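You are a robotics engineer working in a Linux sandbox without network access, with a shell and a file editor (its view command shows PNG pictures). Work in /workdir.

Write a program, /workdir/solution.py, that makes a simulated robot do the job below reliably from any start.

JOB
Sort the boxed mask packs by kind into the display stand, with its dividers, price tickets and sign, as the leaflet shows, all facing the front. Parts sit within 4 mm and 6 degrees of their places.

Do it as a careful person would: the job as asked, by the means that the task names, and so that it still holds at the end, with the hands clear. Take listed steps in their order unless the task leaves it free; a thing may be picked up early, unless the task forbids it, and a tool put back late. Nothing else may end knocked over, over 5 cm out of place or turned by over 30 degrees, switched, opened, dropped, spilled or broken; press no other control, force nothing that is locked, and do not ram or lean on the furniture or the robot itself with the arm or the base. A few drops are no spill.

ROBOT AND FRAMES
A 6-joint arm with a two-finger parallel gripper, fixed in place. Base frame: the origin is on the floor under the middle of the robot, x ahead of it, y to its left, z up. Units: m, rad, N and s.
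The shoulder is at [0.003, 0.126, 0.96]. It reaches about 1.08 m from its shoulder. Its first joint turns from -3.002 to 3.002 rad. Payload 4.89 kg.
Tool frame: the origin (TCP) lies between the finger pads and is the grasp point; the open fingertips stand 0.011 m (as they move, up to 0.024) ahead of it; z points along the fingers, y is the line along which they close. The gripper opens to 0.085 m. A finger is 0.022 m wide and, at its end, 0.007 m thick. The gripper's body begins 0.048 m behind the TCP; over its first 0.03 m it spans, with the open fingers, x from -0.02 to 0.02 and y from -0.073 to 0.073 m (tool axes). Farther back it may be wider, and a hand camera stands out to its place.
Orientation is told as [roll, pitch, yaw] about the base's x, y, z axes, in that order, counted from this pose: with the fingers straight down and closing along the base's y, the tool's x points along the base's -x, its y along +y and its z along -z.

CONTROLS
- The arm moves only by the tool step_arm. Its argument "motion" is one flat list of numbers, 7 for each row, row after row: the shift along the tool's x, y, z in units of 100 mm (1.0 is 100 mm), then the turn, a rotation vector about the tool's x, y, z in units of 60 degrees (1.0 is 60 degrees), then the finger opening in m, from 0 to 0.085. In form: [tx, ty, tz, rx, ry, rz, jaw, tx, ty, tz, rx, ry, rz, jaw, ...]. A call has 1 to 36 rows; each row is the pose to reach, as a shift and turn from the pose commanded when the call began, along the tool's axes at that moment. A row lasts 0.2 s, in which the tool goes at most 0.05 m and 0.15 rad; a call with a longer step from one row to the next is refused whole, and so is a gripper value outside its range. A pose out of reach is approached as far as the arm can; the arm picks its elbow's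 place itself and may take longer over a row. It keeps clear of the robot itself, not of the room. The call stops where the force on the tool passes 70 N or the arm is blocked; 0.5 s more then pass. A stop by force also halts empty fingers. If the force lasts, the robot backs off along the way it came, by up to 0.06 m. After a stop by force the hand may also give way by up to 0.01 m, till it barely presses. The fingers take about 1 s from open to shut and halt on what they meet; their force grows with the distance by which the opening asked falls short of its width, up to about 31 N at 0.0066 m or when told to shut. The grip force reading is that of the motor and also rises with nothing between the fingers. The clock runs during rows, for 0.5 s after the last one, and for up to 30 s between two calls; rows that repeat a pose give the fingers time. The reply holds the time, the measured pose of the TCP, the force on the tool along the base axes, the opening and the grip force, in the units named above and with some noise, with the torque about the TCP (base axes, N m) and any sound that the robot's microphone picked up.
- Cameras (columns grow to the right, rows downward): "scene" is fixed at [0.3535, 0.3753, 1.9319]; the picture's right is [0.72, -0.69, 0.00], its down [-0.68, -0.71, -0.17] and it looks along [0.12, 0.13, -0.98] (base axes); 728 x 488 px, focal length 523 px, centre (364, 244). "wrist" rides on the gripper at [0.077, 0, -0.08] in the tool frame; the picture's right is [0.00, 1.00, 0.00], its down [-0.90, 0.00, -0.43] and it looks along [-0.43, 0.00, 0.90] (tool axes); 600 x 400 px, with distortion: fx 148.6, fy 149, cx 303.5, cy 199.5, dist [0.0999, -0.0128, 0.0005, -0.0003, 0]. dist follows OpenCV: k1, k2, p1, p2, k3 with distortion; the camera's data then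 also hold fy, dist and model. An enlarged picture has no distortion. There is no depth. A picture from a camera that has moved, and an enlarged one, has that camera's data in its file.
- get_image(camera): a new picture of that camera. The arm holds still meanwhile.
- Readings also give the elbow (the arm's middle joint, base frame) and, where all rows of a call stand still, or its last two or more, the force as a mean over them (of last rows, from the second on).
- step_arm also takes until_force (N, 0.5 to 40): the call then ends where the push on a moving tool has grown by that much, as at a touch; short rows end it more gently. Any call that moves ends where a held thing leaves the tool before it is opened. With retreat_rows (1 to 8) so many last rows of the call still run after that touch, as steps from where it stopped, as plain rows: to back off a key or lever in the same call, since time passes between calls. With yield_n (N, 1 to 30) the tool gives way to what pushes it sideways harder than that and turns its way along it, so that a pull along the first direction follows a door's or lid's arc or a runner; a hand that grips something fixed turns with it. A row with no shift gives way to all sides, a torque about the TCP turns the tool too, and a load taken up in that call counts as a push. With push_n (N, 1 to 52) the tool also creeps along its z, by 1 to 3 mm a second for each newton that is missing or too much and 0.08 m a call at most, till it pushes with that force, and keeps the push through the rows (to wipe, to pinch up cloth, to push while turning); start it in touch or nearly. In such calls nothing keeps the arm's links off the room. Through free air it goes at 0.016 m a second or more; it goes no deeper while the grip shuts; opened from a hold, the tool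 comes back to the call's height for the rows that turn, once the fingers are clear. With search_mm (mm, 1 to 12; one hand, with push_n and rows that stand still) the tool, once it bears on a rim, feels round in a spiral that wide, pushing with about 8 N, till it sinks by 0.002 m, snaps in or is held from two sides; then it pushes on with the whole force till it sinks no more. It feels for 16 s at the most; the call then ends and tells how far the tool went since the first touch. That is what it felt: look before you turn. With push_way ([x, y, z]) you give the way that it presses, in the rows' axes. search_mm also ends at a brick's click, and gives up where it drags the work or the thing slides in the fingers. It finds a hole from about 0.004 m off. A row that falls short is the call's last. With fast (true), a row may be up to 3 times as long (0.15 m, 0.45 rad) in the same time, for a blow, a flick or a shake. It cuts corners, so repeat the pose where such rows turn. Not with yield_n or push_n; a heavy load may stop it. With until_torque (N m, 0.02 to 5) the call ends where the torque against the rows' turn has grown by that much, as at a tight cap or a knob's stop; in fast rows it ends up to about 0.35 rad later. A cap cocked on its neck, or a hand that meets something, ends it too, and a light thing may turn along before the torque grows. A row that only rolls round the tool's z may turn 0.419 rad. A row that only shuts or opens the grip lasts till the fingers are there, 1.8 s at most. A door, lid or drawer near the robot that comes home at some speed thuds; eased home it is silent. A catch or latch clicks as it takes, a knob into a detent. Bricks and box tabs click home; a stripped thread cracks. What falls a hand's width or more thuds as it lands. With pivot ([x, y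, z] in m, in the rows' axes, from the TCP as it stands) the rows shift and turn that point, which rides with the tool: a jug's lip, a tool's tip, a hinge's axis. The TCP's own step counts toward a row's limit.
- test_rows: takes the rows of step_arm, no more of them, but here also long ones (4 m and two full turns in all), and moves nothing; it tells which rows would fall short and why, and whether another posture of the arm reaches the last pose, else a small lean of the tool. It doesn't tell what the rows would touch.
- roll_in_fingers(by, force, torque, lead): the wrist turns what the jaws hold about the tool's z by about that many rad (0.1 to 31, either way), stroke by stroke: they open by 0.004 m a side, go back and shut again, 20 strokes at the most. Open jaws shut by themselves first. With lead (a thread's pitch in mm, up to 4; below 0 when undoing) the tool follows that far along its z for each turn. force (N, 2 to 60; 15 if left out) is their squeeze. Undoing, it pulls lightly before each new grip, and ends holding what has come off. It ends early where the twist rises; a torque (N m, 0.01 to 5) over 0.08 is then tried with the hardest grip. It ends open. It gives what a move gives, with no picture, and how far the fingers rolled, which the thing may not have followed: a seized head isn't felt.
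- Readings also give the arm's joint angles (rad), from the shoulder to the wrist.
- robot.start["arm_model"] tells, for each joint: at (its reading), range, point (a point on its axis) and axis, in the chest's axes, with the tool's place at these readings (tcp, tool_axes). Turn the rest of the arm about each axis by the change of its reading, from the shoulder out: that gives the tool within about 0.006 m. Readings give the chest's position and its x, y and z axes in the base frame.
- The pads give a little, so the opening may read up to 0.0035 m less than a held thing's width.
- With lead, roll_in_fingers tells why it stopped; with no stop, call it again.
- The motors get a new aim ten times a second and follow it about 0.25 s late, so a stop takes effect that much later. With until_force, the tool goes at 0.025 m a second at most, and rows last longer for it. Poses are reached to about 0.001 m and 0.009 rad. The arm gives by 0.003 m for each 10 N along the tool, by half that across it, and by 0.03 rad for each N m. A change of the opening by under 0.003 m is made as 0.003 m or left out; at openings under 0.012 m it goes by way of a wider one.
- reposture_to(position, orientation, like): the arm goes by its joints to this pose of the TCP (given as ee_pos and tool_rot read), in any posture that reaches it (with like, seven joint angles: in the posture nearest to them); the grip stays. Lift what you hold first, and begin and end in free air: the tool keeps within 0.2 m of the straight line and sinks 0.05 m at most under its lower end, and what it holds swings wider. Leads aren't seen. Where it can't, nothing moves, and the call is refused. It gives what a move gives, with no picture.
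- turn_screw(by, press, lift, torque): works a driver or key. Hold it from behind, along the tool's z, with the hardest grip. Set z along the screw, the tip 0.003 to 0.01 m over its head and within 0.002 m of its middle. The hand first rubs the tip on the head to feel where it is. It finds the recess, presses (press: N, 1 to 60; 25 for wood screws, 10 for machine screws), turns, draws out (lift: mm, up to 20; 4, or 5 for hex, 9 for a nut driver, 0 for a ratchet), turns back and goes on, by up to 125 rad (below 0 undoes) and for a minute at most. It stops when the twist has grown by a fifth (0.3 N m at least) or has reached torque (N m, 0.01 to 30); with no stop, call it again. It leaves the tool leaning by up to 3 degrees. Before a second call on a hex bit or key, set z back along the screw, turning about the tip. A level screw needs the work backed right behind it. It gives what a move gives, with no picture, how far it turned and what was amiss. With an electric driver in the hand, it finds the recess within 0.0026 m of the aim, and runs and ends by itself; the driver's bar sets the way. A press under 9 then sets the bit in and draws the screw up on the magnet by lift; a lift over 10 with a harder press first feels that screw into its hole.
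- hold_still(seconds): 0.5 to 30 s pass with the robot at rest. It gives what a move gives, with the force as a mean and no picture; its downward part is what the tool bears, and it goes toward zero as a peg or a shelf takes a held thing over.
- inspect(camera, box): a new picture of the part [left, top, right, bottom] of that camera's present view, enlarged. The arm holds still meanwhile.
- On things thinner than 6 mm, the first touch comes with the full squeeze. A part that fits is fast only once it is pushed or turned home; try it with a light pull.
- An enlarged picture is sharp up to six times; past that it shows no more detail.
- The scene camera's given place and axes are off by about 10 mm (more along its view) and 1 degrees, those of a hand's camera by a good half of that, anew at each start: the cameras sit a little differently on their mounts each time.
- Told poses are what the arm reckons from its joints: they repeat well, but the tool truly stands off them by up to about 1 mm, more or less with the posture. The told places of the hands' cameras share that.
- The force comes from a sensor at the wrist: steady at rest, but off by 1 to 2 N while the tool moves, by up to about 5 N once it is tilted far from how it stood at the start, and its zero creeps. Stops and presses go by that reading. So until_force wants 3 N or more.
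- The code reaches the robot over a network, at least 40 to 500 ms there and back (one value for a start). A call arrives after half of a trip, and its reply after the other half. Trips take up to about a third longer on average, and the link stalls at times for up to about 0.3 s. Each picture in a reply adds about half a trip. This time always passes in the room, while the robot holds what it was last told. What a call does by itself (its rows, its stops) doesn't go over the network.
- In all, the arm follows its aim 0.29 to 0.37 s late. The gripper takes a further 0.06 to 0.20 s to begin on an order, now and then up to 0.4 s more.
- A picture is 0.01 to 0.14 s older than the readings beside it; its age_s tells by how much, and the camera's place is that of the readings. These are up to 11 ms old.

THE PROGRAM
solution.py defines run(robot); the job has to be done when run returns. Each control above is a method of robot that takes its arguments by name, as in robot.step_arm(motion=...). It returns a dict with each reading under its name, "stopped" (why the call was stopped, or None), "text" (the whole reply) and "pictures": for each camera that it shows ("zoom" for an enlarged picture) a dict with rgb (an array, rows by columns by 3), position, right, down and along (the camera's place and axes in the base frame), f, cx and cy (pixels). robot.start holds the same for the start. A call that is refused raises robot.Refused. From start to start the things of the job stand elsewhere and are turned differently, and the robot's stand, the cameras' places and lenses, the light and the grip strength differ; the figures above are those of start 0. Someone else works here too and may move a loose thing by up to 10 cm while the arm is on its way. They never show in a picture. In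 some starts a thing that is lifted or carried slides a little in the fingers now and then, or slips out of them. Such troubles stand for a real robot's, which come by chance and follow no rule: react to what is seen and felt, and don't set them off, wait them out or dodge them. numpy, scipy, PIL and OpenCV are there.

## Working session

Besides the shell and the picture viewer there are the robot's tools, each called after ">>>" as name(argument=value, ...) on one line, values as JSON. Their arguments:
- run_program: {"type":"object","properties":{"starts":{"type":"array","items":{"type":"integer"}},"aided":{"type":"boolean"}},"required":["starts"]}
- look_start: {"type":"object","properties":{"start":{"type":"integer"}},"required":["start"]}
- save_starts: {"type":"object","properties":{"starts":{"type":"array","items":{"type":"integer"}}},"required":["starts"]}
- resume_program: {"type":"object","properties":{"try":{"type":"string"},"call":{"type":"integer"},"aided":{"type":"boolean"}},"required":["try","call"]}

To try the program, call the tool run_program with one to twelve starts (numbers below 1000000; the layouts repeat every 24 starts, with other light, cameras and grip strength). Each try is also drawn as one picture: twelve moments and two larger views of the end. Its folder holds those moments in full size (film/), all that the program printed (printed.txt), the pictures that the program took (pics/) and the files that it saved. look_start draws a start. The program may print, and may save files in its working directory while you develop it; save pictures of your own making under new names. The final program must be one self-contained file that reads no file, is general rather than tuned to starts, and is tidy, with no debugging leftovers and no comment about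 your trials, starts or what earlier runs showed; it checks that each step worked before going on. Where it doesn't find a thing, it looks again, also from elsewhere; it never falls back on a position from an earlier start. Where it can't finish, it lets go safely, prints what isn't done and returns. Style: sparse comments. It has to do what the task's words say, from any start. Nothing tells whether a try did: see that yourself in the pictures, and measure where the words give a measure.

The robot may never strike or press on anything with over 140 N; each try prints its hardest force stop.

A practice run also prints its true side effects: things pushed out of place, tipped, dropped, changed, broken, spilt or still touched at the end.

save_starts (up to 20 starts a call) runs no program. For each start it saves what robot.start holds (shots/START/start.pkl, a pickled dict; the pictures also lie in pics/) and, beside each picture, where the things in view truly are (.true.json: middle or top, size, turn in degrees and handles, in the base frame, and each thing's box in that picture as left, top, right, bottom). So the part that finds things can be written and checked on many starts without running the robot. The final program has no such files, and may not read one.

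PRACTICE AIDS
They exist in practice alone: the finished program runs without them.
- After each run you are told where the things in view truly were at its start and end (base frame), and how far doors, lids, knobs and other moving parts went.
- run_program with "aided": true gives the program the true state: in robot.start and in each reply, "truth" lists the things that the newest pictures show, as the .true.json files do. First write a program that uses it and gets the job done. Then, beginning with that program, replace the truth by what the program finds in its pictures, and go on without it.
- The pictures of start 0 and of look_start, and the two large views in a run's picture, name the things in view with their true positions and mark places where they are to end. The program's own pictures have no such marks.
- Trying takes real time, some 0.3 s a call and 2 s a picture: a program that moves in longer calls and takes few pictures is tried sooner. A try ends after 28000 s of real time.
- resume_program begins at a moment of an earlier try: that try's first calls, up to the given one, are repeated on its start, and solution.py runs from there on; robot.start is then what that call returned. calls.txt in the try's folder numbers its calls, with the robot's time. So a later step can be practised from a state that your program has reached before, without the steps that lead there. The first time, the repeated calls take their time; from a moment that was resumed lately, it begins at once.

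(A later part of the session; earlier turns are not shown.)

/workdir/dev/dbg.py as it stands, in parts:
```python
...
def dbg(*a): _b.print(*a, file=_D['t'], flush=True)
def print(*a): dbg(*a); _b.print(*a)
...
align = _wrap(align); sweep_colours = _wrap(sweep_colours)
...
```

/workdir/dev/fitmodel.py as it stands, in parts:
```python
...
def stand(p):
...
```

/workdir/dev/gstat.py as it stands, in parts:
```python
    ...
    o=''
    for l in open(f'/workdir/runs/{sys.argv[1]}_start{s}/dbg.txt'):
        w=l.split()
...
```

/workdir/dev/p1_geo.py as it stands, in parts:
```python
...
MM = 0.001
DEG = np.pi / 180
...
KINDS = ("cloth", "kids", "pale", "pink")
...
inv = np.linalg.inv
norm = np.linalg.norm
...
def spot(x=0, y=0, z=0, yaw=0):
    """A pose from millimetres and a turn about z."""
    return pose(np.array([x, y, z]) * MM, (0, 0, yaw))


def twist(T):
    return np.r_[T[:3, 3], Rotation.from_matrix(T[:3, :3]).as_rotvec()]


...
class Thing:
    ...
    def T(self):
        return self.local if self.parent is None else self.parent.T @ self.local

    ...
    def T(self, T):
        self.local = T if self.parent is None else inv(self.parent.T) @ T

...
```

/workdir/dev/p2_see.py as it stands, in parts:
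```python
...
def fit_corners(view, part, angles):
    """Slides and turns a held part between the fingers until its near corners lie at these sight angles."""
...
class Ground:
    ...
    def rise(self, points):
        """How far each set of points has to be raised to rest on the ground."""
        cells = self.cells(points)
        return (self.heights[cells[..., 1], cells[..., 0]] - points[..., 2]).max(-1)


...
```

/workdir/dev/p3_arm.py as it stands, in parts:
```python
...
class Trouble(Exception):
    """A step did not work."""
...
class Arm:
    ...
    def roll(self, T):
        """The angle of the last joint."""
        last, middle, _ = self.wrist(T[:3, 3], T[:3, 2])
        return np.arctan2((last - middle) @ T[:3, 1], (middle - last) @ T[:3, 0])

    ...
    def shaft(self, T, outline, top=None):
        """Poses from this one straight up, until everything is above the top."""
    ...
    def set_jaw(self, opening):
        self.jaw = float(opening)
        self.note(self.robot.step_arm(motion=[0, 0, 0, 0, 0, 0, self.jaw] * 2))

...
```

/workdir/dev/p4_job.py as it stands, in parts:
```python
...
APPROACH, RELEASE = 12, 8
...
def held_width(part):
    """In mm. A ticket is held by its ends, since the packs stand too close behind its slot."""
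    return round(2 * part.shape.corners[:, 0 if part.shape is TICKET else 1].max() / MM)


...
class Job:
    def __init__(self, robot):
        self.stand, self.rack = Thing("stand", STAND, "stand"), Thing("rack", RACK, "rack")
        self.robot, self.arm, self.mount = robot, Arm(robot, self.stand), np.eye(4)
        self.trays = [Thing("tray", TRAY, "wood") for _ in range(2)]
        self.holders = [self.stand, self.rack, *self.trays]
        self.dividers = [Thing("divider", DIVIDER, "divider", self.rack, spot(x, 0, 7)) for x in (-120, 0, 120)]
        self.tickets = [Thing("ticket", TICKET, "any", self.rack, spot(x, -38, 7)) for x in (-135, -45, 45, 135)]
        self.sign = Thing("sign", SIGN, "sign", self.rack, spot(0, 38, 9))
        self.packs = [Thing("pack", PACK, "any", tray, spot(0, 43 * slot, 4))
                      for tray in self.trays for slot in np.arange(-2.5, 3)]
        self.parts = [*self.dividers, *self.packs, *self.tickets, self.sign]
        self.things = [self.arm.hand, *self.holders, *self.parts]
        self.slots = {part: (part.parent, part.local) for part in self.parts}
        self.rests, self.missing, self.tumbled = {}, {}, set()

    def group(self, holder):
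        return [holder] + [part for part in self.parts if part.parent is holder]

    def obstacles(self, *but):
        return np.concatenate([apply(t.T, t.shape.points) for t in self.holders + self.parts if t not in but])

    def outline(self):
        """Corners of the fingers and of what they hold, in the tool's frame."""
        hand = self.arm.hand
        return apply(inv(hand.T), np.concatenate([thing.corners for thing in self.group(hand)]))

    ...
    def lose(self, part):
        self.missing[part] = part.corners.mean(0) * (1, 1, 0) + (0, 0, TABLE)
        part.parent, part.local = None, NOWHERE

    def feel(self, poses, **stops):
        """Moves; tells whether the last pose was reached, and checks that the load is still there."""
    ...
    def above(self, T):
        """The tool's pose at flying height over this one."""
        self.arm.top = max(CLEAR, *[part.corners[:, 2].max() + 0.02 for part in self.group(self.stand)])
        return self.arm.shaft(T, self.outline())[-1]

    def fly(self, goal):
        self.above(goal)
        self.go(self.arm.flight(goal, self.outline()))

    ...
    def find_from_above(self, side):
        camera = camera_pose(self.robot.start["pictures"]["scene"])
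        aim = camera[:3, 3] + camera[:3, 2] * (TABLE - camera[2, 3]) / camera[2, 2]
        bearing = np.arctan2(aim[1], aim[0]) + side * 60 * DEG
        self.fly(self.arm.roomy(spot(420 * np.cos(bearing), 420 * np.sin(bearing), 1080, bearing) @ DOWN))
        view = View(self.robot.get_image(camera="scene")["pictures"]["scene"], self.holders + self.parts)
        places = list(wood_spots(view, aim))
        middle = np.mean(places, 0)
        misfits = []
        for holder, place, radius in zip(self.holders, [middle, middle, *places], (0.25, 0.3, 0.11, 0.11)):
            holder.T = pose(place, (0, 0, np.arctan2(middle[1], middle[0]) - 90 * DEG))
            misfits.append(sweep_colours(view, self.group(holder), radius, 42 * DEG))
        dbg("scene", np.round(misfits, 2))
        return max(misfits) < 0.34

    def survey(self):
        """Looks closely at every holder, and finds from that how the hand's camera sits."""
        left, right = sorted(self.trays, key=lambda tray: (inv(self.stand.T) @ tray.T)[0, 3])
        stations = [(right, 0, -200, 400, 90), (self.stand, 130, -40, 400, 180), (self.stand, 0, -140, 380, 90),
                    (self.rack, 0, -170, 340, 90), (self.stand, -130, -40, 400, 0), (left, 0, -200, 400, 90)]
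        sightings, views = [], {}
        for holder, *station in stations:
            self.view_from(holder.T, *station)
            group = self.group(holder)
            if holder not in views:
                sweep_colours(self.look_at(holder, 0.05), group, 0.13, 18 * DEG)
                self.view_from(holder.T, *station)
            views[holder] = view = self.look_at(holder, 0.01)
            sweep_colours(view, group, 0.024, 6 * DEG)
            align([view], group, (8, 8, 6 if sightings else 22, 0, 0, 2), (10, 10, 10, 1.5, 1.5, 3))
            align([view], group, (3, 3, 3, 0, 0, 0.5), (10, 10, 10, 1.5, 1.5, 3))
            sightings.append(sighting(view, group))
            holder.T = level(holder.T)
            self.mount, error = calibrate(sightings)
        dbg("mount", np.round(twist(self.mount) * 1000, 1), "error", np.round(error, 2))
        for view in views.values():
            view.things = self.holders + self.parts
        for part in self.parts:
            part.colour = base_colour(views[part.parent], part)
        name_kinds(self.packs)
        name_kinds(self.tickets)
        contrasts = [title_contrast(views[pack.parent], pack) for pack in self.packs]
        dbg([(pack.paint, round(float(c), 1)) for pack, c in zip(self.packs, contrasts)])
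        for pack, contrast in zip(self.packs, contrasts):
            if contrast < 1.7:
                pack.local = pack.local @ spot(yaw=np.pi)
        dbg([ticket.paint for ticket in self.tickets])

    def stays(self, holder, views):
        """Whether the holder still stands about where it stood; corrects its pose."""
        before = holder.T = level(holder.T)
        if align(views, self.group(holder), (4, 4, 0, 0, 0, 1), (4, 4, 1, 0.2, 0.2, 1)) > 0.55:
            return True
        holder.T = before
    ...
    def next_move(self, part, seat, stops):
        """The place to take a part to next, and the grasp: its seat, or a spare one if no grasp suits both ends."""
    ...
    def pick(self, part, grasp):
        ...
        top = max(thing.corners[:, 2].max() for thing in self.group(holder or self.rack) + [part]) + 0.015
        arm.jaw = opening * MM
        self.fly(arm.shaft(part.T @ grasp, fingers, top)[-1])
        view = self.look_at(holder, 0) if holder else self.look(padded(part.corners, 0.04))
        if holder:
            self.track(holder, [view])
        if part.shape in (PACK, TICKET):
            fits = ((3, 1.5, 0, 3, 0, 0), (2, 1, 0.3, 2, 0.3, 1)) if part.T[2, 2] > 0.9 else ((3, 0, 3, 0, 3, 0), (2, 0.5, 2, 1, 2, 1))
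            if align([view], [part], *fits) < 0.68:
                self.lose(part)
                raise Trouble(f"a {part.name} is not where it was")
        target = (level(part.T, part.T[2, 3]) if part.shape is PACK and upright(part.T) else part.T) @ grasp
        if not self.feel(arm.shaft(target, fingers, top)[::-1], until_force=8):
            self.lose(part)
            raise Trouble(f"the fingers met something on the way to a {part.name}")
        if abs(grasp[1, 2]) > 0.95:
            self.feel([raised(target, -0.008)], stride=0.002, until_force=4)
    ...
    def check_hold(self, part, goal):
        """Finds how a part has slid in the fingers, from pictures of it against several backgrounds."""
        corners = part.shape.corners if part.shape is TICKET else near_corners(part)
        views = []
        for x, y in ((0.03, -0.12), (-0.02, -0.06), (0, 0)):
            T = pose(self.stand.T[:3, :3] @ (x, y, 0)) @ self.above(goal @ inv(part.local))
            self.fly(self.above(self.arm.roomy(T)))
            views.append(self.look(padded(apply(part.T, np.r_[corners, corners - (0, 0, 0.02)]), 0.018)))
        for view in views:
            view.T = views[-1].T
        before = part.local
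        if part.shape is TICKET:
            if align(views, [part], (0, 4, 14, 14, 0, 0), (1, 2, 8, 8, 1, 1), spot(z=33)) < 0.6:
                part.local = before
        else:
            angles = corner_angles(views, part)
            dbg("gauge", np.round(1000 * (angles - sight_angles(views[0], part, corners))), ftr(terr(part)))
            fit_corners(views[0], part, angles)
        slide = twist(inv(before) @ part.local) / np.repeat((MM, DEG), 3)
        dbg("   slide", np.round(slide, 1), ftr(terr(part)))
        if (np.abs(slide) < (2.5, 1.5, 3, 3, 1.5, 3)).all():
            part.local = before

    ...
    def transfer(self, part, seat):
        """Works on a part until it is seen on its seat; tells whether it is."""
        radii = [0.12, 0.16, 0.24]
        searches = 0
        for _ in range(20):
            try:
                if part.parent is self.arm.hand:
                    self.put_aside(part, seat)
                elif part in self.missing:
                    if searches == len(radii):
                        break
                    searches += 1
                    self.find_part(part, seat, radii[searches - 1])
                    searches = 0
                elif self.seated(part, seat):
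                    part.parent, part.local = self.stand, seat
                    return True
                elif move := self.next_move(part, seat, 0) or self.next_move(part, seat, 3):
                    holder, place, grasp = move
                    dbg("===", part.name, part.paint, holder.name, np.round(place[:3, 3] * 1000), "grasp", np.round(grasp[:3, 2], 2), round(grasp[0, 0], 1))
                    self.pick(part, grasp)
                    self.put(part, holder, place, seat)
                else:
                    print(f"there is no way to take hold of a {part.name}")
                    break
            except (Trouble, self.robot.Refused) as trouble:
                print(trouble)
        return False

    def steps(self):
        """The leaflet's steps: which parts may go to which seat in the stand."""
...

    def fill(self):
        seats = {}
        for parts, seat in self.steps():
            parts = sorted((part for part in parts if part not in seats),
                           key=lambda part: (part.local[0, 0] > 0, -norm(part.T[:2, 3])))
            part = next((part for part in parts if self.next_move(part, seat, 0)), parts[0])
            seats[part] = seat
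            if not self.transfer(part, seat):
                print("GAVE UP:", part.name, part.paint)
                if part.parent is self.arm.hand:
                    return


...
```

```bash
cd /workdir; for r in runs/01[789]*/dbg.txt; do echo $(echo $r | cut -c6-16) $(grep -h '^scene' $r | cut -c6-) $(grep -h '^mount' $r | sed 's/.*error//') $(sed '/^mount/q' $r | grep align | awk 'NR%2==0{print $5}'); done; grep -h "^\[('" runs/01[789]*/dbg.txt | grep -o ' [0-9.]*)' | tr -d ' )' | sort -n | awk '{a[NR]=$1} END{for(i=1;i<=NR;i++) if (a[i]>1.0 && a[i]<3) printf a[i]" "; print NR}'
```

```text
017_start0/ [0.2 0.23 0.26 0.27] [0.19 0.27 0.23 0.4 0.26 0.21] 1.00 0.91 0.97 0.94 0.93 0.98
017_start1/ [0.18 0.24 0.27 0.3 ] [0.17 0.28 0.2 0.33 0.28 0.2 ] 1.00 0.93 0.97 0.92 0.92 1.00
017_start10 [0.19 0.24 0.25 0.3 ] [0.19 0.28 0.23 0.37 0.3 0.24] 0.99 0.91 0.97 0.94 0.93 0.99
017_start11 [0.23 0.22 0.27 0.31] [0.27 0.31 0.22 0.4 0.32 0.27] 1.00 0.90 0.96 0.93 0.93 0.98
017_start12 [0.25 0.25 0.28 0.27] [0.29 0.39 0.34 0.51 0.42 0.4 ] 0.99 0.90 0.92 0.90 0.91 0.98
017_start13 [0.22 0.25 0.27 0.29] [0.2 0.31 0.25 0.35 0.29 0.24] 0.98 0.92 0.97 0.92 0.94 0.98
017_start17 [0.19 0.23 0.27 0.26] [0.26 0.35 0.29 0.46 0.36 0.33] 0.97 0.90 0.94 0.92 0.91 0.98
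017_start22 [0.21 0.24 0.27 0.3 ] [0.18 0.25 0.19 0.33 0.24 0.17] 0.99 0.94 0.95 0.93 0.95 0.99
017_start23
017_start3/ [0.23 0.23 0.27 0.3 ] [0.18 0.28 0.2 0.36 0.24 0.23] 1.00 0.92 0.97 0.92 0.94 0.99
017_start8/ [0.22 0.24 0.27 0.27] [0.18 0.28 0.22 0.33 0.28 0.22] 1.00 0.94 0.96 0.93 0.93 0.99
017_start9/ [0.24 0.25 0.27 0.29] [0.34 0.46 0.36 0.53 0.45 0.49] 0.98 0.89 0.92 0.88 0.90 0.97
018_start14 [0.18 0.23 0.26 0.3 ] [0.23 0.31 0.3 0.41 0.31 0.31] 0.99 0.90 0.95 0.88 0.92 0.99
018_start15 [0.21 0.24 0.26 0.26] [0.23 0.33 0.25 0.41 0.31 0.24] 0.98 0.91 0.96 0.92 0.92 0.99
018_start16 [0.2 0.23 0.24 0.27] [0.2 0.3 0.19 0.37 0.27 0.23] 0.99 0.92 0.96 0.93 0.94 0.99
018_start23 [0.21 0.24 0.27 0.28] [0.18 0.27 0.19 0.34 0.27 0.23] 0.98 0.93 0.96 0.93 0.92 0.99
018_start5/ [0.25 0.23 0.26 0.28] [0.21 0.33 0.26 0.41 0.31 0.25] 0.97 0.91 0.94 0.92 0.92 0.98
018_start6/ [0.22 0.22 0.27 0.27] [0.2 0.27 0.31 0.39 0.3 0.3 ] 0.98 0.92 0.94 0.94 0.92 0.99
019_start15 [0.21 0.24 0.26 0.26] [0.23 0.31 0.23 0.4 0.31 0.22] 0.99 0.91 0.96 0.91 0.93 0.99
019_start16 [0.2 0.23 0.24 0.27] [0.21 0.29 0.3 0.36 0.26 0.23] 0.99 0.92 0.97 0.93 0.93 0.98
019_start18 [0.19 0.23 0.26 0.28] [0.29 0.4 0.32 0.47 0.39 0.35] 0.98 0.89 0.94 0.88 0.92 0.98
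019_start19 [0.19 0.22 0.25 0.27] [0.29 0.4 0.29 0.46 0.39 0.41] 0.98 0.90 0.92 0.89 0.91 0.99
019_start5/ [0.25 0.23 0.26 0.28] [0.23 0.31 0.26 0.41 0.29 0.26] 1.00 0.92 0.95 0.93 0.93 0.98
019_start7/ [0.22 0.26 0.3 0.29] [0.15 0.27 0.19 0.33 0.25 0.18] 0.99 0.93 0.98 0.94 0.93 0.99
1.2 1.2 1.2 2.3 276
```

```bash
cd /workdir; cat runs/019_start5/printed.txt | head -30; grep -n "not where it was" -B6 runs/019_start5/dbg.txt | cut -c1-170 | head -40
```

```text
a ticket is not where it was
LOST black price ticket stand frame [  48. -249.   29.] from drop [ 1.  1. 29.] yaw 1 tilt 0
DROPPED cloth
LOST black price ticket stand frame [-152.  -81.   32.] from drop [ 2. -2. 32.] yaw 2 tilt 0
DROPPED kids
LOST green price ticket stand frame [-51. -80.  32.] from drop [-3.  2. 32.] yaw 2 tilt 0
DROPPED pale
LOST white price ticket stand frame [ 160. -253.   42.] from drop [21. -8. 42.] yaw 35 tilt 69
a ticket is not to be seen
LOST white price ticket stand frame [ 160. -253.   42.] from drop [21. -8. 42.] yaw 35 tilt 69
a ticket is not to be seen
LOST white price ticket stand frame [ 160. -253.   42.] from drop [21. -8. 42.] yaw 35 tilt 69
a ticket is not to be seen
GAVE UP: ticket pale
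DROPPED pink
LOST white price ticket stand frame [ 160. -253.   42.] from drop [201.  -2.  42.] yaw 35 tilt 69
LOST pink price ticket stand frame [ 405. -339. -740.] from drop [ 447.  -88. -739.] yaw 109 tilt 90
a ticket is not to be seen
LOST white price ticket stand frame [ 160. -253.   42.] from drop [201.  -2.  42.] yaw 35 tilt 69
LOST pink price ticket stand frame [ 405. -339. -740.] from drop [ 447.  -88. -739.] yaw 109 tilt 90
a ticket is not to be seen
LOST white price ticket stand frame [ 160. -253.   42.] from drop [201.  -2.  42.] yaw 35 tilt 69
LOST pink price ticket stand frame [ 405. -339. -740.] from drop [ 447.  -88. -739.] yaw 109 tilt 90
there is no way to take hold of a ticket
GAVE UP: ticket pink
real 1135s cpu 145s calls 422 views 147 robot time 945.6
241-   colour pack pink 0.9
242-   off [ 0.2  0.4 -0.1  0.1  0.1 -0.1]
243-   off [ 0.2  0.4 -0.1  0.1  0.1 -0.1]
244-=== ticket cloth stand [-153.  -81.   10.] grasp [ 0.    0.15 -0.99] -0.0
245-   [v102 align rack2 f=259] 0.91 d=-0.0 -0.4 0.4 0.5 0.1 -0.0
246-   [v102 align ticket22 f=259] 0.65 d=-0.0 0.2 -0.0 0.2 -0.0 0.1 TRUE-EST 0.8 1.1 0.1 0.4 tilt 0/0.7
247:a ticket is not where it was
```

```bash
cd /workdir; cat dev/slips.py | head -30; python dev/slips.py 012 014 015 017 018 019 2>&1 | cut -c1-200 | head -50
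```

```text
import sys,glob,re
exec(open('/workdir/dev/ov.py').read().split("if __name__")[0])
for run in sys.argv[1:]:
  for d in sorted(glob.glob(f'/workdir/runs/{run}*')):
    prev=None
    for r in records(d):
        if r[0]!='call' or r[2]!='step_arm': continue
        o=r[4]
        if (o['stopped'] and 'force on the tool changed' not in o['stopped']) or 'heard' in o['text']:
            ex=[l for l in o['text'].split('\n') if 'heard' in l or 'stop' in l.lower()]
            print(d[-11:],r[1],'t',prev['time_s'],o['time_s'],'from',prev['ee_pos'],'to',o['ee_pos'],'w',prev['gripper_width'],o['gripper_width'],'rows',len(r[3]['motion'])//7,' | '.join(ex)[:160])
        prev=o
/012_start1 53 t 148.6 150.7 from [0.4028, 0.4028, 0.8481] to [0.4028, 0.402, 0.9316] w 0.0027 0.0 rows 15 stopped in row 6: the held thing left the tool; the commanded pose is now the measured one
/012_start1 83 t 233.6 237.4 from [0.4146, 0.6615, 1.079] to [0.4179, 0.661, 0.9912] w 0.016 0.0156 rows 9 heard: crack
/012_start1 122 t 320.6 324.5 from [0.4859, 0.5902, 1.0789] to [0.4858, 0.5919, 0.9928] w 0.0156 0.0151 rows 9 heard: crack
/012_start1 131 t 341.3 343.5 from [0.1896, 0.6237, 0.8721] to [0.1895, 0.6237, 0.8723] w 0.0299 0.0145 rows 2 heard: crack
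/012_start1 159 t 412.4 414.5 from [0.7737, 0.3056, 0.8727] to [0.7737, 0.3056, 0.8729] w 0.0304 0.0145 rows 2 heard: crack
/012_start1 178 t 458.5 467.6 from [0.5842, 0.5472, 1.0738] to [0.5858, 0.5481, 0.956] w 0.0156 0.0151 rows 36 heard: crack | stopped in row 36: the force on the tool changed by as much as was asked; 
/012_start1 191 t 492.4 500.2 from [0.6045, 0.4228, 1.0292] to [0.6035, 0.4221, 0.9382] w 0.0151 0.0151 rows 36 heard: crack | stopped in row 30: the force on the tool changed by as much as was asked;
/012_start1 254 t 646.6 651.1 from [0.5013, 0.4581, 0.9949] to [0.5023, 0.459, 0.8521] w 0.0559 0.0559 rows 15 stops so far: 1, the hardest at 70 N | stopped in row 14: the force on the tool passed it
/015_start3 233 t 543.4 545.7 from [0.3593, 0.6452, 0.9938] to [0.3588, 0.644, 0.857] w 0.0559 0.0503 rows 9 stopped in row 8: the held thing left the tool; the commanded pose is now the measured one
/015_start3 244 t 564.9 567.9 from [0.4361, 0.5781, 0.9942] to [0.4345, 0.5781, 0.8334] w 0.0559 0.0503 rows 9 stopped in row 9: the held thing left the tool; the commanded pose is now the measured on
/015_start3 264 t 607.5 610.1 from [0.3219, 0.4825, 0.791] to [0.3219, 0.4828, 0.9942] w 0.0559 0.0503 rows 10 heard: thud | stopped in row 10: the held thing left the tool; the commanded pose is now 
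/015_start3 272 t 622.3 624.6 from [0.3761, 0.5361, 0.8283] to [0.3759, 0.5357, 1.0273] w 0.0041 0.0 rows 9 heard: thud | stopped in row 9: the held thing left the tool; the commanded pose is now the 
/015_start8 137 t 358.3 359.9 from [0.6828, 0.2634, 0.8723] to [0.6821, 0.2633, 0.976] w 0.0176 0.0137 rows 10 stopped in row 5: the held thing left the tool; the commanded pose is now the measured on
/015_start8 255 t 638.5 641.1 from [0.3735, 0.4568, 0.791] to [0.3726, 0.456, 0.9941] w 0.0561 0.0517 rows 10 heard: thud | stopped in row 10: the held thing left the tool; the commanded pose is now t
/015_start9 123 t 302.6 305.0 from [0.132, 0.7792, 0.8722] to [0.1319, 0.7781, 1.0739] w 0.0175 0.0137 rows 10 stopped in row 9: the held thing left the tool; the commanded pose is now the measured on
/017_start1 249 t 700.7 703.5 from [0.5724, 0.3875, 0.9949] to [0.5739, 0.3868, 0.9266] w 0.0559 0.0517 rows 9 heard: thud | stopped in row 5: the held thing left the tool; the commanded pose is now t
017_start10 27 t 75.5 77.5 from [0.2971, 0.5749, 0.8283] to [0.2968, 0.5747, 0.9493] w 0.0027 0.0 rows 10 stopped in row 5: the held thing left the tool; the commanded pose is now the measured one
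017_start13 262 t 638.5 640.0 from [0.3896, 0.5569, 0.8277] to [0.3895, 0.5569, 0.9386] w 0.0041 0.0 rows 10 stopped in row 5: the held thing left the tool; the commanded pose is now the measured one
/017_start3 39 t 97.8 99.2 from [0.3683, 0.4882, 0.8279] to [0.3687, 0.4887, 0.93] w 0.003 0.0 rows 10 stopped in row 5: the held thing left the tool; the commanded pose is now the measured one
/017_start8 242 t 593.8 595.8 from [0.3917, 0.6368, 0.8315] to [0.3914, 0.6368, 0.822] w 0.0 0.0 rows 14 heard: crack | stopped in row 6: the force on the tool changed by as much as was asked; the com
018_start14 242 t 590.1 591.8 from [0.3531, 0.3804, 0.9958] to [0.3531, 0.3804, 0.9959] w 0.0559 0.0748 rows 2 heard: thud
018_start14 280 t 670.5 672.1 from [0.4306, 0.5736, 0.997] to [0.4307, 0.5736, 0.9971] w 0.0559 0.0748 rows 2 heard: thud
/018_start6 262 t 564.3 565.9 from [0.3485, 0.3911, 0.9956] to [0.3485, 0.3911, 0.9956] w 0.0559 0.0752 rows 2 heard: thud, thud, thud
019_start15 371 t 760.7 762.3 from [0.3462, 0.5174, 0.9913] to [0.3462, 0.5174, 0.9913] w 0.056 0.0752 rows 2 heard: thud
019_start15 469 t 950.3 951.9 from [0.3926, 0.7122, 0.9946] to [0.3925, 0.7122, 0.9946] w 0.056 0.0752 rows 2 heard: thud
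019_start15 500 t 1015.3 1016.8 from [0.4098, 0.4519, 0.9873] to [0.4097, 0.4519, 0.9873] w 0.056 0.0752 rows 2 heard: thud
019_start15 606 t 1407.3 1408.9 from [0.2841, 0.5774, 0.9926] to [0.2841, 0.5774, 0.9927] w 0.056 0.0752 rows 2 heard: thud
019_start16 402 t 776.8 778.3 from [0.4037, 0.4316, 0.9856] to [0.4036, 0.4316, 0.9856] w 0.056 0.0752 rows 2 heard: thud, thud
019_start16 437 t 904.1 905.6 from [0.4528, 0.5952, 0.9872] to [0.4528, 0.5952, 0.9872] w 0.056 0.0752 rows 2 heard: thud
019_start16 451 t 936.3 937.8 from [0.4634, 0.3631, 0.9973] to [0.4634, 0.3631, 0.9973] w 0.056 0.0752 rows 2 heard: thud
019_start18 331 t 713.6 715.3 from [0.3016, 0.5329, 0.9889] to [0.3016, 0.5328, 0.9889] w 0.0561 0.0753 rows 2 heard: thud
019_start19 869 t 1250.2 1252.4 from [0.4074, 0.4746, 1.0143] to [0.375, 0.4687, 1.0366] w 0.0176 0.0132 rows 17 heard: thud | stopped in row 6: the held thing left the tool; the commanded pose is now
019_start19 1213 t 2023.9 2025.5 from [0.4082, 0.6494, 0.9869] to [0.4082, 0.6494, 0.9869] w 0.056 0.0752 rows 2 heard: thud
019_start19 1318 t 2317.8 2319.4 from [0.3005, 0.5159, 0.9831] to [0.3004, 0.5158, 0.9831] w 0.056 0.0752 rows 2 heard: thud
/019_start5 320 t 618.0 619.5 from [0.2778, 0.7262, 0.9865] to [0.2779, 0.7262, 0.9865] w 0.0562 0.0753 rows 2 heard: thud
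/019_start5 341 t 656.8 658.5 from [0.3503, 0.6489, 0.9867] to [0.3503, 0.6489, 0.9867] w 0.0562 0.0753 rows 2 heard: thud
/019_start5 355 t 689.9 691.4 from [0.3614, 0.4011, 0.9858] to [0.3614, 0.4011, 0.9858] w 0.0562 0.0753 rows 2 heard: thud
/019_start5 383 t 809.0 810.5 from [0.2315, 0.5279, 0.9874] to [0.2315, 0.5279, 0.9874] w 0.0562 0.0753 rows 2 heard: thud, thud
```

```bash
cd /workdir; ls runs/019_start5; head -c 1500 runs/019_start5/calls.txt; ls runs/019_start5/pics | head; ls runs/019_start5/pics | wc -l; cat runs/019_start5/pics/$(ls runs/019_start5/pics | grep json | sed -n 5p)
```

```text
calls.txt
dbg.txt
film
film.png
log.pkl
pics
printed.txt
solution.py
1 7.3 s step_arm
2 7.4 s get_image
3 16.2 s step_arm
4 16.4 s inspect
5 18.9 s step_arm
6 19.2 s inspect
7 25.9 s step_arm
8 26.0 s inspect
9 28.4 s step_arm
10 28.6 s inspect
11 34.5 s step_arm
12 34.7 s inspect
13 38.8 s step_arm
14 39.0 s inspect
15 41.4 s step_arm
16 41.5 s inspect
17 47.3 s step_arm
18 47.4 s inspect
19 54.1 s step_arm
20 54.2 s inspect
21 56.9 s step_arm
22 57.0 s inspect
23 63.3 s step_arm
24 63.4 s inspect
25 67.5 s step_arm
26 69.1 s step_arm
27 71.8 s step_arm
28 76.3 s step_arm
29 76.5 s inspect
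30 78.1 s step_arm
31 78.2 s inspect
32 79.8 s step_arm
33 80.0 s inspect
34 80.2 s inspect
35 82.3 s step_arm
36 86.2 s step_arm
37 91.0 s step_arm
38 92.3 s step_arm
39 94.9 s step_arm
40 95.0 s inspect
41 100.5 s step_arm
42 100.6 s inspect
43 104.7 s step_arm
44 106.2 s step_arm
45 109.0 s step_arm
46 113.3 s step_arm
47 113.5 s inspect
48 114.9 s step_arm
49 115.0 s inspect
50 116.4 s step_arm
51 116.5 s inspect
52 116.8 s inspect
53 118.9 s step_arm
54 122.8 s step_arm
55 127.6 s step_arm
56 128.9 s step_arm
57 131.4 s step_arm
58 131.6 s inspect
59 136.4 s step_arm
60 136.5 s inspect
61 140.7 s step_arm
62 142.2 s step_arm
63 144.9 s step_arm
64 149.3 s step_arm
65 149.4 s inspect
66 150.9 s step_arm
67 151.1 s inspect
68 152.5 s step_arm
69 152.6 s inspect
70 152.8 s inspect
71 155.0 s step_arm
72 158.9 s step_arm
73 163.7 s step_arm
74 165.0 s step_arm
75 167.5 s step_arm
76 167.6 s inspect
77 172.4 s step_arm
78 172.6 s inspect
79 175.7 s step_arm000_scene.json
000_scene.png
000_wrist.json
000_wrist.png
003_scene.json
003_scene.png
006_zoom.json
006_zoom.png
008_zoom.json
008_zoom.png
298
{"position": [0.4519, 0.252, 1.1398], "right": [-0.7494, 0.6621, -0.0012], "down": [0.596, 0.6753, 0.4344], "along": [0.2883, 0.3249, -0.9007], "f": 439.9, "cx": 298.4, "cy": 161.5, "age_s": 0.033}
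```

```bash
cd /workdir; cp -r dev dev_ctx5; python - <<'E'
import re
p='dev/p4_job.py'; s=open(p).read()
s=s.replace('''        dbg("scene", np.round(misfits, 2))
        return max(misfits) < 0.34
''','''        dbg("scene", np.round(misfits, 2))
        return max(misfits)
''')
s=s.replace('''        """Looks closely at every holder, and finds from that how the hand's camera sits."""''','''        """Looks closely at every holder, and finds from that how the hand's camera sits; gives a view of each."""''')
s=s.replace('''            align([view], group, (3, 3, 3, 0, 0, 0.5), (10, 10, 10, 1.5, 1.5, 3))
            sightings''','''            if align([view], group, (3, 3, 3, 0, 0, 0.5), (10, 10, 10, 1.5, 1.5, 3)) < 0.7:
                raise Trouble(f"the {holder.name} can't be made out")
            sightings''')
s=s.replace('''        dbg("mount", np.round(twist(self.mount) * 1000, 1), "error", np.round(error, 2))
        for view in views.values():
''','''        dbg("mount", np.round(twist(self.mount) * 1000, 1), "error", np.round(error, 2))
        if max(error) > 0.9:
            raise Trouble("the pictures of the holders disagree")
        return views

    def find_holders(self):
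        for side, allowed in ((-1, 0.34), (1, 0.34), (-1.3, 0.4), (1.3, 0.4), (-1, 1), (1, 1)):
            try:
                if self.find_from_above(side) < allowed:
                    return self.survey()
            except (Trouble, self.robot.Refused) as trouble:
                print(trouble)
                self.mount = np.eye(4)
        raise Trouble("the stand, the rack and the trays can't all be found")

    def read_parts(self, views):
        """Tells the kind of each pack and ticket, and which way each pack faces."""
        for view in views.values():
''')
s=s.replace("*fits) < 0.68:","*fits) < 0.55:")
s=s.replace('''            fit_corners(views[0], part, angles)
''','''            fit_corners(views[0], part, angles)
            if abs(twist(inv(before) @ part.local)[4]) > 13 * DEG:
                part.local = before
''')
s=s[:s.index("    def fill(self):")]+'''    def let_go(self):
        """Stands what the fingers still hold on the table beside the stand, and lifts the hand clear."""
        arm = self.arm
        for part in self.group(arm.hand)[1:]:
            others = self.obstacles(part)[:, :2]
            places = [self.stand.T @ spot(x, y) for x in range(-400, 401, 50) for y in (-140, -110, 0)]
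            place = max(places, key=lambda T: norm(others - T[:2, 3], axis=1).min())
            goal = min((place @ spot(z=-5, yaw=yaw) @ inv(part.local) for yaw in (0, np.pi)), key=lambda T: abs(arm.roll(T)))
            self.fly(self.above(goal))
            self.feel(arm.shaft(goal, self.outline())[::-1], until_force=5)
            arm.set_jaw((held_width(part) + APPROACH) * MM)
            self.lose(part)
        self.rise()

    def fill(self):
        seats = {}
        for parts, seat in self.steps():
            parts = sorted((part for part in parts if part not in seats),
                           key=lambda part: (part.local[0, 0] > 0, -norm(part.T[:2, 3])))
            part = next((part for part in parts if self.next_move(part, seat, 0)), parts[0])
            seats[part] = seat
            if self.transfer(part, seat):
                self.done.add(part)
            self.let_go()


def run(robot):
    job = Job(robot)
    try:
        job.read_parts(job.find_holders())
        job.fill()
    except (Trouble, robot.Refused) as trouble:
        print(trouble)
    for part in job.parts:
        if part not in job.done:
            print("Not in its place:", part.name, part.paint if part.paint in KINDS else "")
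'''
s=s.replace("self.rests, self.missing, self.tumbled = {}, {}, set()","self.rests, self.missing, self.tumbled, self.done = {}, {}, set(), set()")
s=s.replace("for _ in range(20):","for _ in range(14):")
open(p,'w').write(s)
E
cat > dev/build.sh <<'E'
#!/bin/bash
cd /workdir; cat dev/p1_geo.py dev/p2_see.py dev/p3_arm.py dev/p4_job.py > solution.py
[ $# = 0 ] && sed -i -E '/^ *(dbg|report_lost)\(/d' solution.py
for x in "$@"; do [ "$x" = debug ] && x=dev/dbg.py; cat $x >> solution.py; done
python -m py_compile solution.py && wc -l solution.py
E
dev/build.sh; grep -n "dbg\|terr" solution.py
```

```text
1355 solution.py
```

>>> run_program(starts=[24,31,44,45])

```text
start 24: the program ran to its end; ended at 742 s after 417 calls; force stops 0; side effects: none; picture: runs/020_start24/film.png
truly, at the start (base frame, m): mask display stand middle [0.536, 0.712, 0.835], turned -44.0 degrees; lane divider middle [0.324, 0.654, 0.803], turned -134.0 degrees; lane divider middle [0.41, 0.57, 0.803], turned -134.0 degrees; lane divider middle [0.496, 0.486, 0.803], turned -134.0 degrees; black price ticket middle [0.415, 0.512, 0.769], turned -44.0 degrees; green price ticket middle [0.287, 0.638, 0.769], turned -44.0 degrees; white price ticket middle [0.48, 0.449, 0.769], turned -44.0 degrees; pink price ticket middle [0.351, 0.575, 0.769], turned -44.0 degrees; mask sign middle [0.437, 0.598, 0.791], turned -44.0 degrees; boxed kids mask pack middle [0.142, 0.817, 0.811], turned -53.0 degrees; boxed cloth mask pack middle [0.177, 0.842, 0.811], turned -53.0 degrees; boxed pale mask pack middle [0.211, 0.868, 0.811], turned -53.0 degrees; boxed cloth mask pack middle [0.246, 0.894, 0.811], turned 127.0 degrees; boxed kids mask pack middle [0.28, 0.919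, 0.811], turned -53.0 degrees; boxed cloth mask pack middle [0.315, 0.945, 0.811], turned -53.0 degrees; boxed pink mask pack middle [0.629, 0.35, 0.811], turned -51.0 degrees
truly, at the end (base frame, m): mask display stand middle [0.536, 0.712, 0.835], turned -44.0 degrees; lane divider middle [0.465, 0.784, 0.804], turned -44.0 degrees; lane divider middle [0.539, 0.714, 0.804], turned -44.0 degrees; lane divider middle [0.612, 0.644, 0.804], turned -44.0 degrees; black price ticket middle [0.369, 0.76, 0.772], turned -44.0 degrees; green price ticket middle [0.443, 0.69, 0.772], turned -44.0 degrees; white price ticket middle [0.516, 0.618, 0.772], turned -44.0 degrees; pink price ticket middle [0.59, 0.547, 0.772], turned -44.0 degrees; mask sign middle [0.593, 0.77, 0.947], turned -44.0 degrees; boxed kids mask pack middle [0.501, 0.75, 0.837], turned -44.0 degrees; boxed cloth mask pack middle [0.455, 0.847, 0.859], turned -44.0 degrees; boxed pale mask pack middle [0.575, 0.677, 0.837], turned -44.0 degrees; boxed cloth mask pack middle [0.401, 0.792, 0.815], turned -44.0 degrees; boxed kids mask pack middle [0.474, 0.721, 0.815], turned -44.0 degrees; boxed cloth mask pack middle [0.426, 0.821, 0.837], turned -44.0 degrees; boxed pink mask pack middle [0.675, 0.634, 0.859], turned -44.0 degrees
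a ticket slipped out of the fingers

start 31: the program ran to its end; ended at 851 s after 403 calls; force stops 0; side effects: none; picture: runs/020_start31/film.png
truly, at the start (base frame, m): mask display stand middle [0.534, 0.624, 0.835], turned -48.0 degrees; lane divider middle [0.323, 0.583, 0.803], turned -134.0 degrees; lane divider middle [0.409, 0.499, 0.803], turned -134.0 degrees; lane divider middle [0.494, 0.415, 0.803], turned -134.0 degrees; black price ticket middle [0.414, 0.44, 0.769], turned -44.0 degrees; green price ticket middle [0.286, 0.566, 0.769], turned -44.0 degrees; white price ticket middle [0.479, 0.377, 0.769], turned -44.0 degrees; pink price ticket middle [0.35, 0.503, 0.769], turned -44.0 degrees; mask sign middle [0.435, 0.526, 0.791], turned -44.0 degrees; boxed kids mask pack middle [0.181, 0.728, 0.811], turned -49.0 degrees; boxed cloth mask pack middle [0.213, 0.756, 0.811], turned -49.0 degrees; boxed pale mask pack middle [0.246, 0.784, 0.811], turned -49.0 degrees; boxed cloth mask pack middle [0.279, 0.812, 0.811], turned 131.0 degrees; boxed kids mask pack middle [0.311, 0.84, 0.811], turned -49.0 degrees; boxed cloth mask pack middle [0.344, 0.868, 0.811], turned -49.0 degrees; boxed pink mask pack middle [0.633, 0.255, 0.811], turned -38.0 degrees
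truly, at the end (base frame, m): mask display stand middle [0.534, 0.624, 0.835], turned -48.0 degrees; lane divider middle [0.468, 0.701, 0.804], turned -48.0 degrees; lane divider middle [0.606, 0.551, 0.804], turned -48.0 degrees; lane divider middle [0.537, 0.626, 0.804], turned -48.0 degrees; black price ticket middle [0.371, 0.684, 0.772], turned -48.0 degrees; green price ticket middle [0.44, 0.608, 0.772], turned -48.0 degrees; white price ticket middle [0.509, 0.533, 0.772], turned -48.0 degrees; pink price ticket middle [0.577, 0.457, 0.772], turned -47.0 degrees; mask sign middle [0.596, 0.679, 0.947], turned -48.0 degrees; boxed kids mask pack middle [0.532, 0.689, 0.859], turned -48.0 degrees; boxed cloth mask pack middle [0.463, 0.765, 0.859], turned -48.0 degrees; boxed pale mask pack middle [0.6, 0.614, 0.859], turned -48.0 degrees; boxed cloth mask pack middle [0.405, 0.715, 0.815], turned -48.0 degrees; boxed kids mask pack middle [0.474, 0.638, 0.815], turned -48.0 degrees; boxed cloth mask pack middle [0.434, 0.74, 0.837], turned -48.0 degrees; boxed pink mask pack middle [0.668, 0.54, 0.859], turned -47.0 degrees

start 44: the program ran to its end; ended at 795 s after 403 calls; force stops 0; side effects: none; picture: runs/020_start44/film.png
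truly, at the start (base frame, m): mask display stand middle [0.509, 0.684, 0.835], turned -46.0 degrees; lane divider middle [0.311, 0.643, 0.803], turned -135.0 degrees; lane divider middle [0.396, 0.559, 0.803], turned -135.0 degrees; lane divider middle [0.481, 0.474, 0.803], turned -135.0 degrees; black price ticket middle [0.401, 0.5, 0.769], turned -45.0 degrees; green price ticket middle [0.274, 0.627, 0.769], turned -45.0 degrees; white price ticket middle [0.465, 0.436, 0.769], turned -45.0 degrees; pink price ticket middle [0.337, 0.564, 0.769], turned -45.0 degrees; mask sign middle [0.423, 0.585, 0.791], turned -45.0 degrees; boxed kids mask pack middle [0.144, 0.821, 0.811], turned -50.0 degrees; boxed cloth mask pack middle [0.177, 0.849, 0.811], turned -50.0 degrees; boxed pale mask pack middle [0.209, 0.877, 0.811], turned -50.0 degrees; boxed cloth mask pack middle [0.242, 0.905, 0.811], turned 130.0 degrees; boxed kids mask pack middle [0.275, 0.933, 0.811], turned -50.0 degrees; boxed cloth mask pack middle [0.307, 0.961, 0.811], turned -50.0 degrees; boxed pink mask pack middle [0.649, 0.317, 0.811], turned -39.0 degrees
truly, at the end (base frame, m): mask display stand middle [0.509, 0.684, 0.835], turned -46.0 degrees; lane divider middle [0.439, 0.759, 0.804], turned -45.0 degrees; lane divider middle [0.511, 0.687, 0.804], turned -45.0 degrees; lane divider middle [0.583, 0.614, 0.804], turned -46.0 degrees; black price ticket middle [0.344, 0.737, 0.772], turned -46.0 degrees; green price ticket middle [0.415, 0.665, 0.772], turned -46.0 degrees; white price ticket middle [0.487, 0.591, 0.772], turned -46.0 degrees; pink price ticket middle [0.558, 0.519, 0.772], turned -46.0 degrees; mask sign middle [0.567, 0.742, 0.947], turned -45.0 degrees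; boxed kids mask pack middle [0.476, 0.722, 0.837], turned -45.0 degrees; boxed cloth mask pack middle [0.431, 0.823, 0.859], turned -46.0 degrees; boxed pale mask pack middle [0.547, 0.65, 0.837], turned -45.0 degrees; boxed cloth mask pack middle [0.376, 0.769, 0.815], turned -46.0 degrees; boxed kids mask pack middle [0.449, 0.697, 0.815], turned -46.0 degrees; boxed cloth mask pack middle [0.403, 0.797, 0.837], turned -46.0 degrees; boxed pink mask pack middle [0.647, 0.604, 0.859], turned -45.0 degrees

start 45: the program ran to its end; ended at 1160 s after 578 calls; force stops 0; side effects: none; picture: runs/020_start45/film.png
truly, at the start (base frame, m): mask display stand middle [0.456, 0.685, 0.835], turned -38.0 degrees; lane divider middle [0.225, 0.616, 0.803], turned -142.0 degrees; lane divider middle [0.299, 0.522, 0.803], turned -142.0 degrees; lane divider middle [0.373, 0.427, 0.803], turned -142.0 degrees; black price ticket middle [0.297, 0.463, 0.769], turned -52.0 degrees; green price ticket middle [0.186, 0.605, 0.769], turned -52.0 degrees; white price ticket middle [0.352, 0.392, 0.769], turned -52.0 degrees; pink price ticket middle [0.241, 0.534, 0.769], turned -52.0 degrees; mask sign middle [0.329, 0.545, 0.791], turned -52.0 degrees; boxed kids mask pack middle [0.074, 0.754, 0.811], turned -34.0 degrees; boxed cloth mask pack middle [0.099, 0.79, 0.811], turned -34.0 degrees; boxed pale mask pack middle [0.123, 0.825, 0.811], turned -34.0 degrees; boxed cloth mask pack middle [0.147, 0.861, 0.811], turned 146.0 degrees; boxed kids mask pack middle [0.171, 0.897, 0.811], turned -34.0 degrees; boxed cloth mask pack middle [0.195, 0.932, 0.811], turned -34.0 degrees; boxed pink mask pack middle [0.546, 0.291, 0.811], turned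 -32.0 degrees
truly, at the end (base frame, m): mask display stand middle [0.456, 0.685, 0.835], turned -38.0 degrees; lane divider middle [0.377, 0.75, 0.804], turned -37.0 degrees; lane divider middle [0.457, 0.686, 0.804], turned -37.0 degrees; lane divider middle [0.538, 0.624, 0.804], turned -37.0 degrees; black price ticket middle [0.286, 0.715, 0.772], turned -38.0 degrees; green price ticket middle [0.366, 0.651, 0.772], turned -38.0 degrees; white price ticket middle [0.361, 0.399, 0.769], turned -51.0 degrees; pink price ticket middle [0.526, 0.527, 0.772], turned -38.0 degrees; mask sign middle [0.505, 0.749, 0.947], turned -37.0 degrees; boxed kids mask pack middle [0.417, 0.718, 0.837], turned -38.0 degrees; boxed cloth mask pack middle [0.36, 0.811, 0.859], turned -37.0 degrees; boxed pale mask pack middle [0.498, 0.655, 0.837], turned -37.0 degrees; boxed cloth mask pack middle [0.313, 0.751, 0.815], turned -38.0 degrees; boxed kids mask pack middle [0.394, 0.688, 0.815], turned -37.0 degrees; boxed cloth mask pack middle [0.337, 0.783, 0.837], turned -37.0 degrees; boxed pink mask pack middle [0.601, 0.622, 0.859], turned -37.0 degrees
a pack is not where it was put
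a ticket won't go in
a ticket is not where it was put
a ticket won't go in
there is no way to take hold of a ticket
a sign slipped out of the fingers
Not in its place: ticket pale
```

```bash
cd /workdir; cp solution.py dev/clean_020.py; ls runs/020_start45/pics | grep png | wc -l; awk '{print $1,$2,$4}' runs/020_start45/calls.txt | sed -n '340,470p' | tr '\n' ';' | sed 's/step_arm/S/g;s/inspect/I/g' | cut -c1-1500
```

```text
203
340 701.1 S;341 701.2 I;342 701.5 I;343 703.6 S;344 707.4 S;345 711.9 S;346 713.5 S;347 715.6 S;348 715.8 I;349 717.2 S;350 722.7 S;351 722.9 I;352 727.6 S;353 729.3 S;354 732.2 S;355 734.2 S;356 734.4 I;357 736.2 S;358 736.4 I;359 738.1 S;360 738.3 I;361 738.7 I;362 741.6 S;363 745.0 S;364 748.5 S;365 748.6 I;366 750.2 S;367 750.4 I;368 751.9 S;369 752.1 I;370 752.5 I;371 755.4 S;372 759.1 S;373 760.7 S;374 763.8 S;375 764.0 I;376 765.4 S;377 768.7 S;378 768.8 I;379 773.5 S;380 775.4 S;381 778.3 S;382 780.5 S;383 780.7 I;384 782.5 S;385 782.6 I;386 784.2 S;387 784.4 I;388 784.8 I;389 787.6 S;390 791.5 S;391 793.0 S;392 796.0 S;393 796.2 I;394 797.6 S;395 801.1 S;396 801.3 I;397 805.9 S;398 807.8 S;399 810.6 S;400 812.3 S;401 812.5 I;402 814.2 S;403 814.4 I;404 816.0 S;405 816.2 I;406 816.6 I;407 819.4 S;408 822.8 S;409 826.2 S;410 826.4 I;411 828.0 S;412 828.1 I;413 829.9 S;414 830.1 I;415 830.5 I;416 833.3 S;417 836.7 S;418 840.1 S;419 840.3 I;420 841.9 S;421 842.1 I;422 843.8 S;423 844.0 I;424 844.4 I;425 847.3 S;426 850.6 S;427 854.2 S;428 854.4 I;429 855.9 S;430 856.1 I;431 857.8 S;432 858.0 I;433 858.4 I;434 861.3 S;435 864.7 S;436 868.8 S;437 869.0 I;438 870.7 S;439 870.9 I;440 872.5 S;441 872.6 I;442 873.0 I;443 875.8 S;444 879.4 S;445 881.0 S;446 883.9 S;447 884.1 I;448 889.5 S;449 889.7 I;450 896.4 S;451 898.3 S;452 898.5 I;453 903.0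 S;454 903.2 I;455 919.6 S;456 919.8 I;457 924.5 S;458 926.6 S;459 928.4 S;460 931.8 S;461 938.4 S;462 940.7 S;463 940.9 I;464 942.6 S;
```

View /workdir/runs/020_start45/film.png

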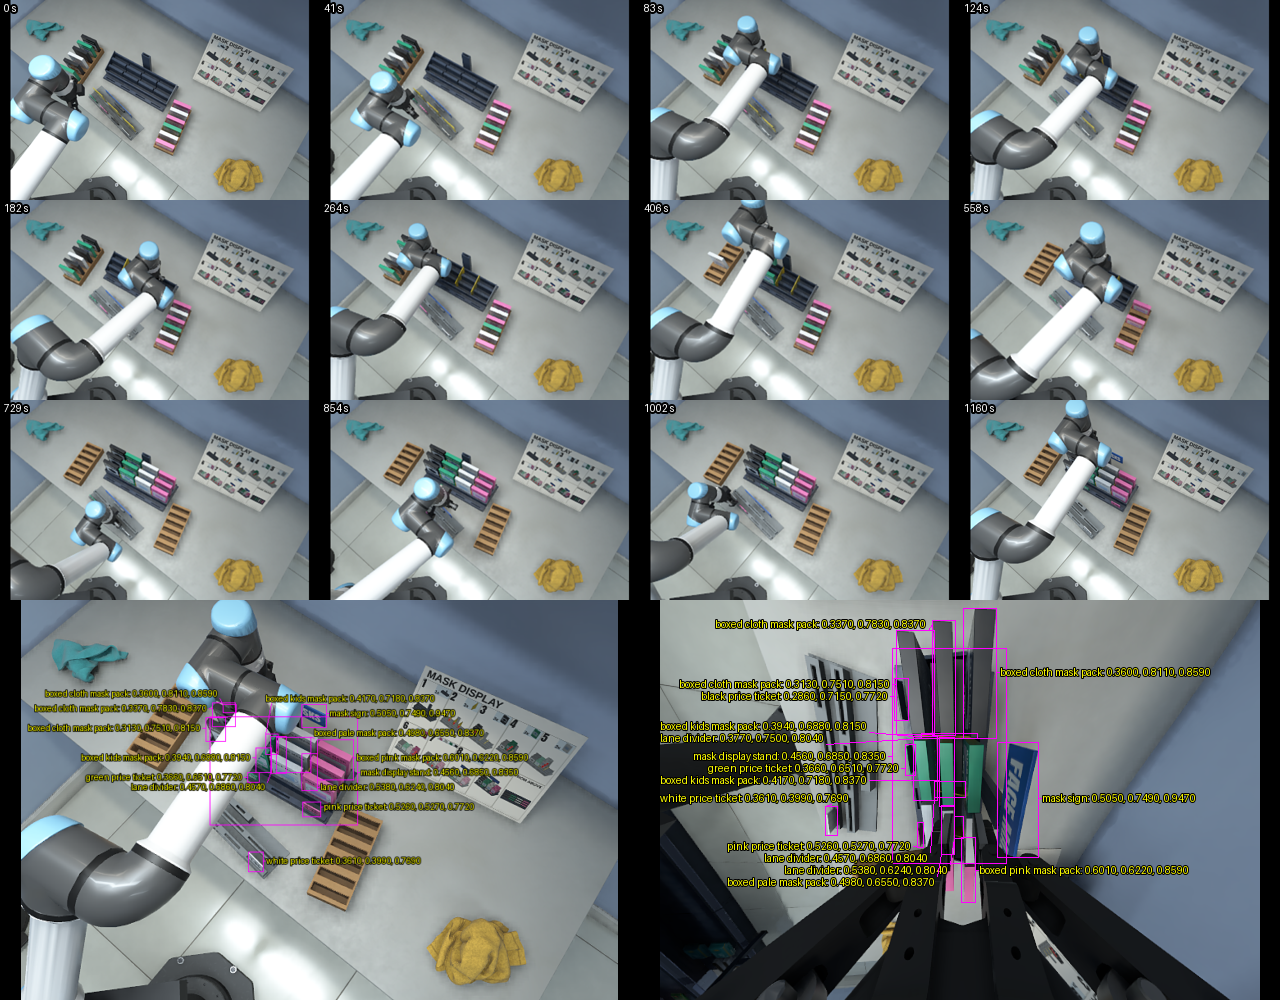

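```bash
cd /workdir; cat > dev/pics.py <<'E'
# pics.py RUN_startN out cols scale calls... : the pictures of these calls (clean runs)
import sys,glob,cv2,numpy as np
d=f'/workdir/runs/{sys.argv[1]}'; calls=[int(l.split()[0]) for l in open(d+'/calls.txt') if 'inspect' in l]
f=sorted(glob.glob(d+'/pics/*_zoom.png'),key=lambda p:int(p.split('/')[-1].split('_')[0])); M=dict(zip(calls,f))
ims=[]
for c in sys.argv[5:]:
    im=cv2.resize(cv2.imread(M[int(c)]),None,fx=float(sys.argv[4]),fy=float(sys.argv[4]),interpolation=cv2.INTER_AREA); cv2.putText(im,c,(3,16),0,0.6,(0,0,255),2); ims.append(im)
cols=int(sys.argv[3])
while len(ims)%cols: ims.append(ims[0]*0)
cv2.imwrite(sys.argv[2],np.vstack([np.hstack(ims[i:i+cols]) for i in range(0,len(ims),cols)]))
E
python dev/pics.py 020_start45 tmp/a.png 3 0.6 381 2>/dev/null; python dev/pics.py 020_start45 tmp/a.png 3 0.6 383 385 387 401 403 405 410 412 414 419 428 437
```

```text
(no output)
```

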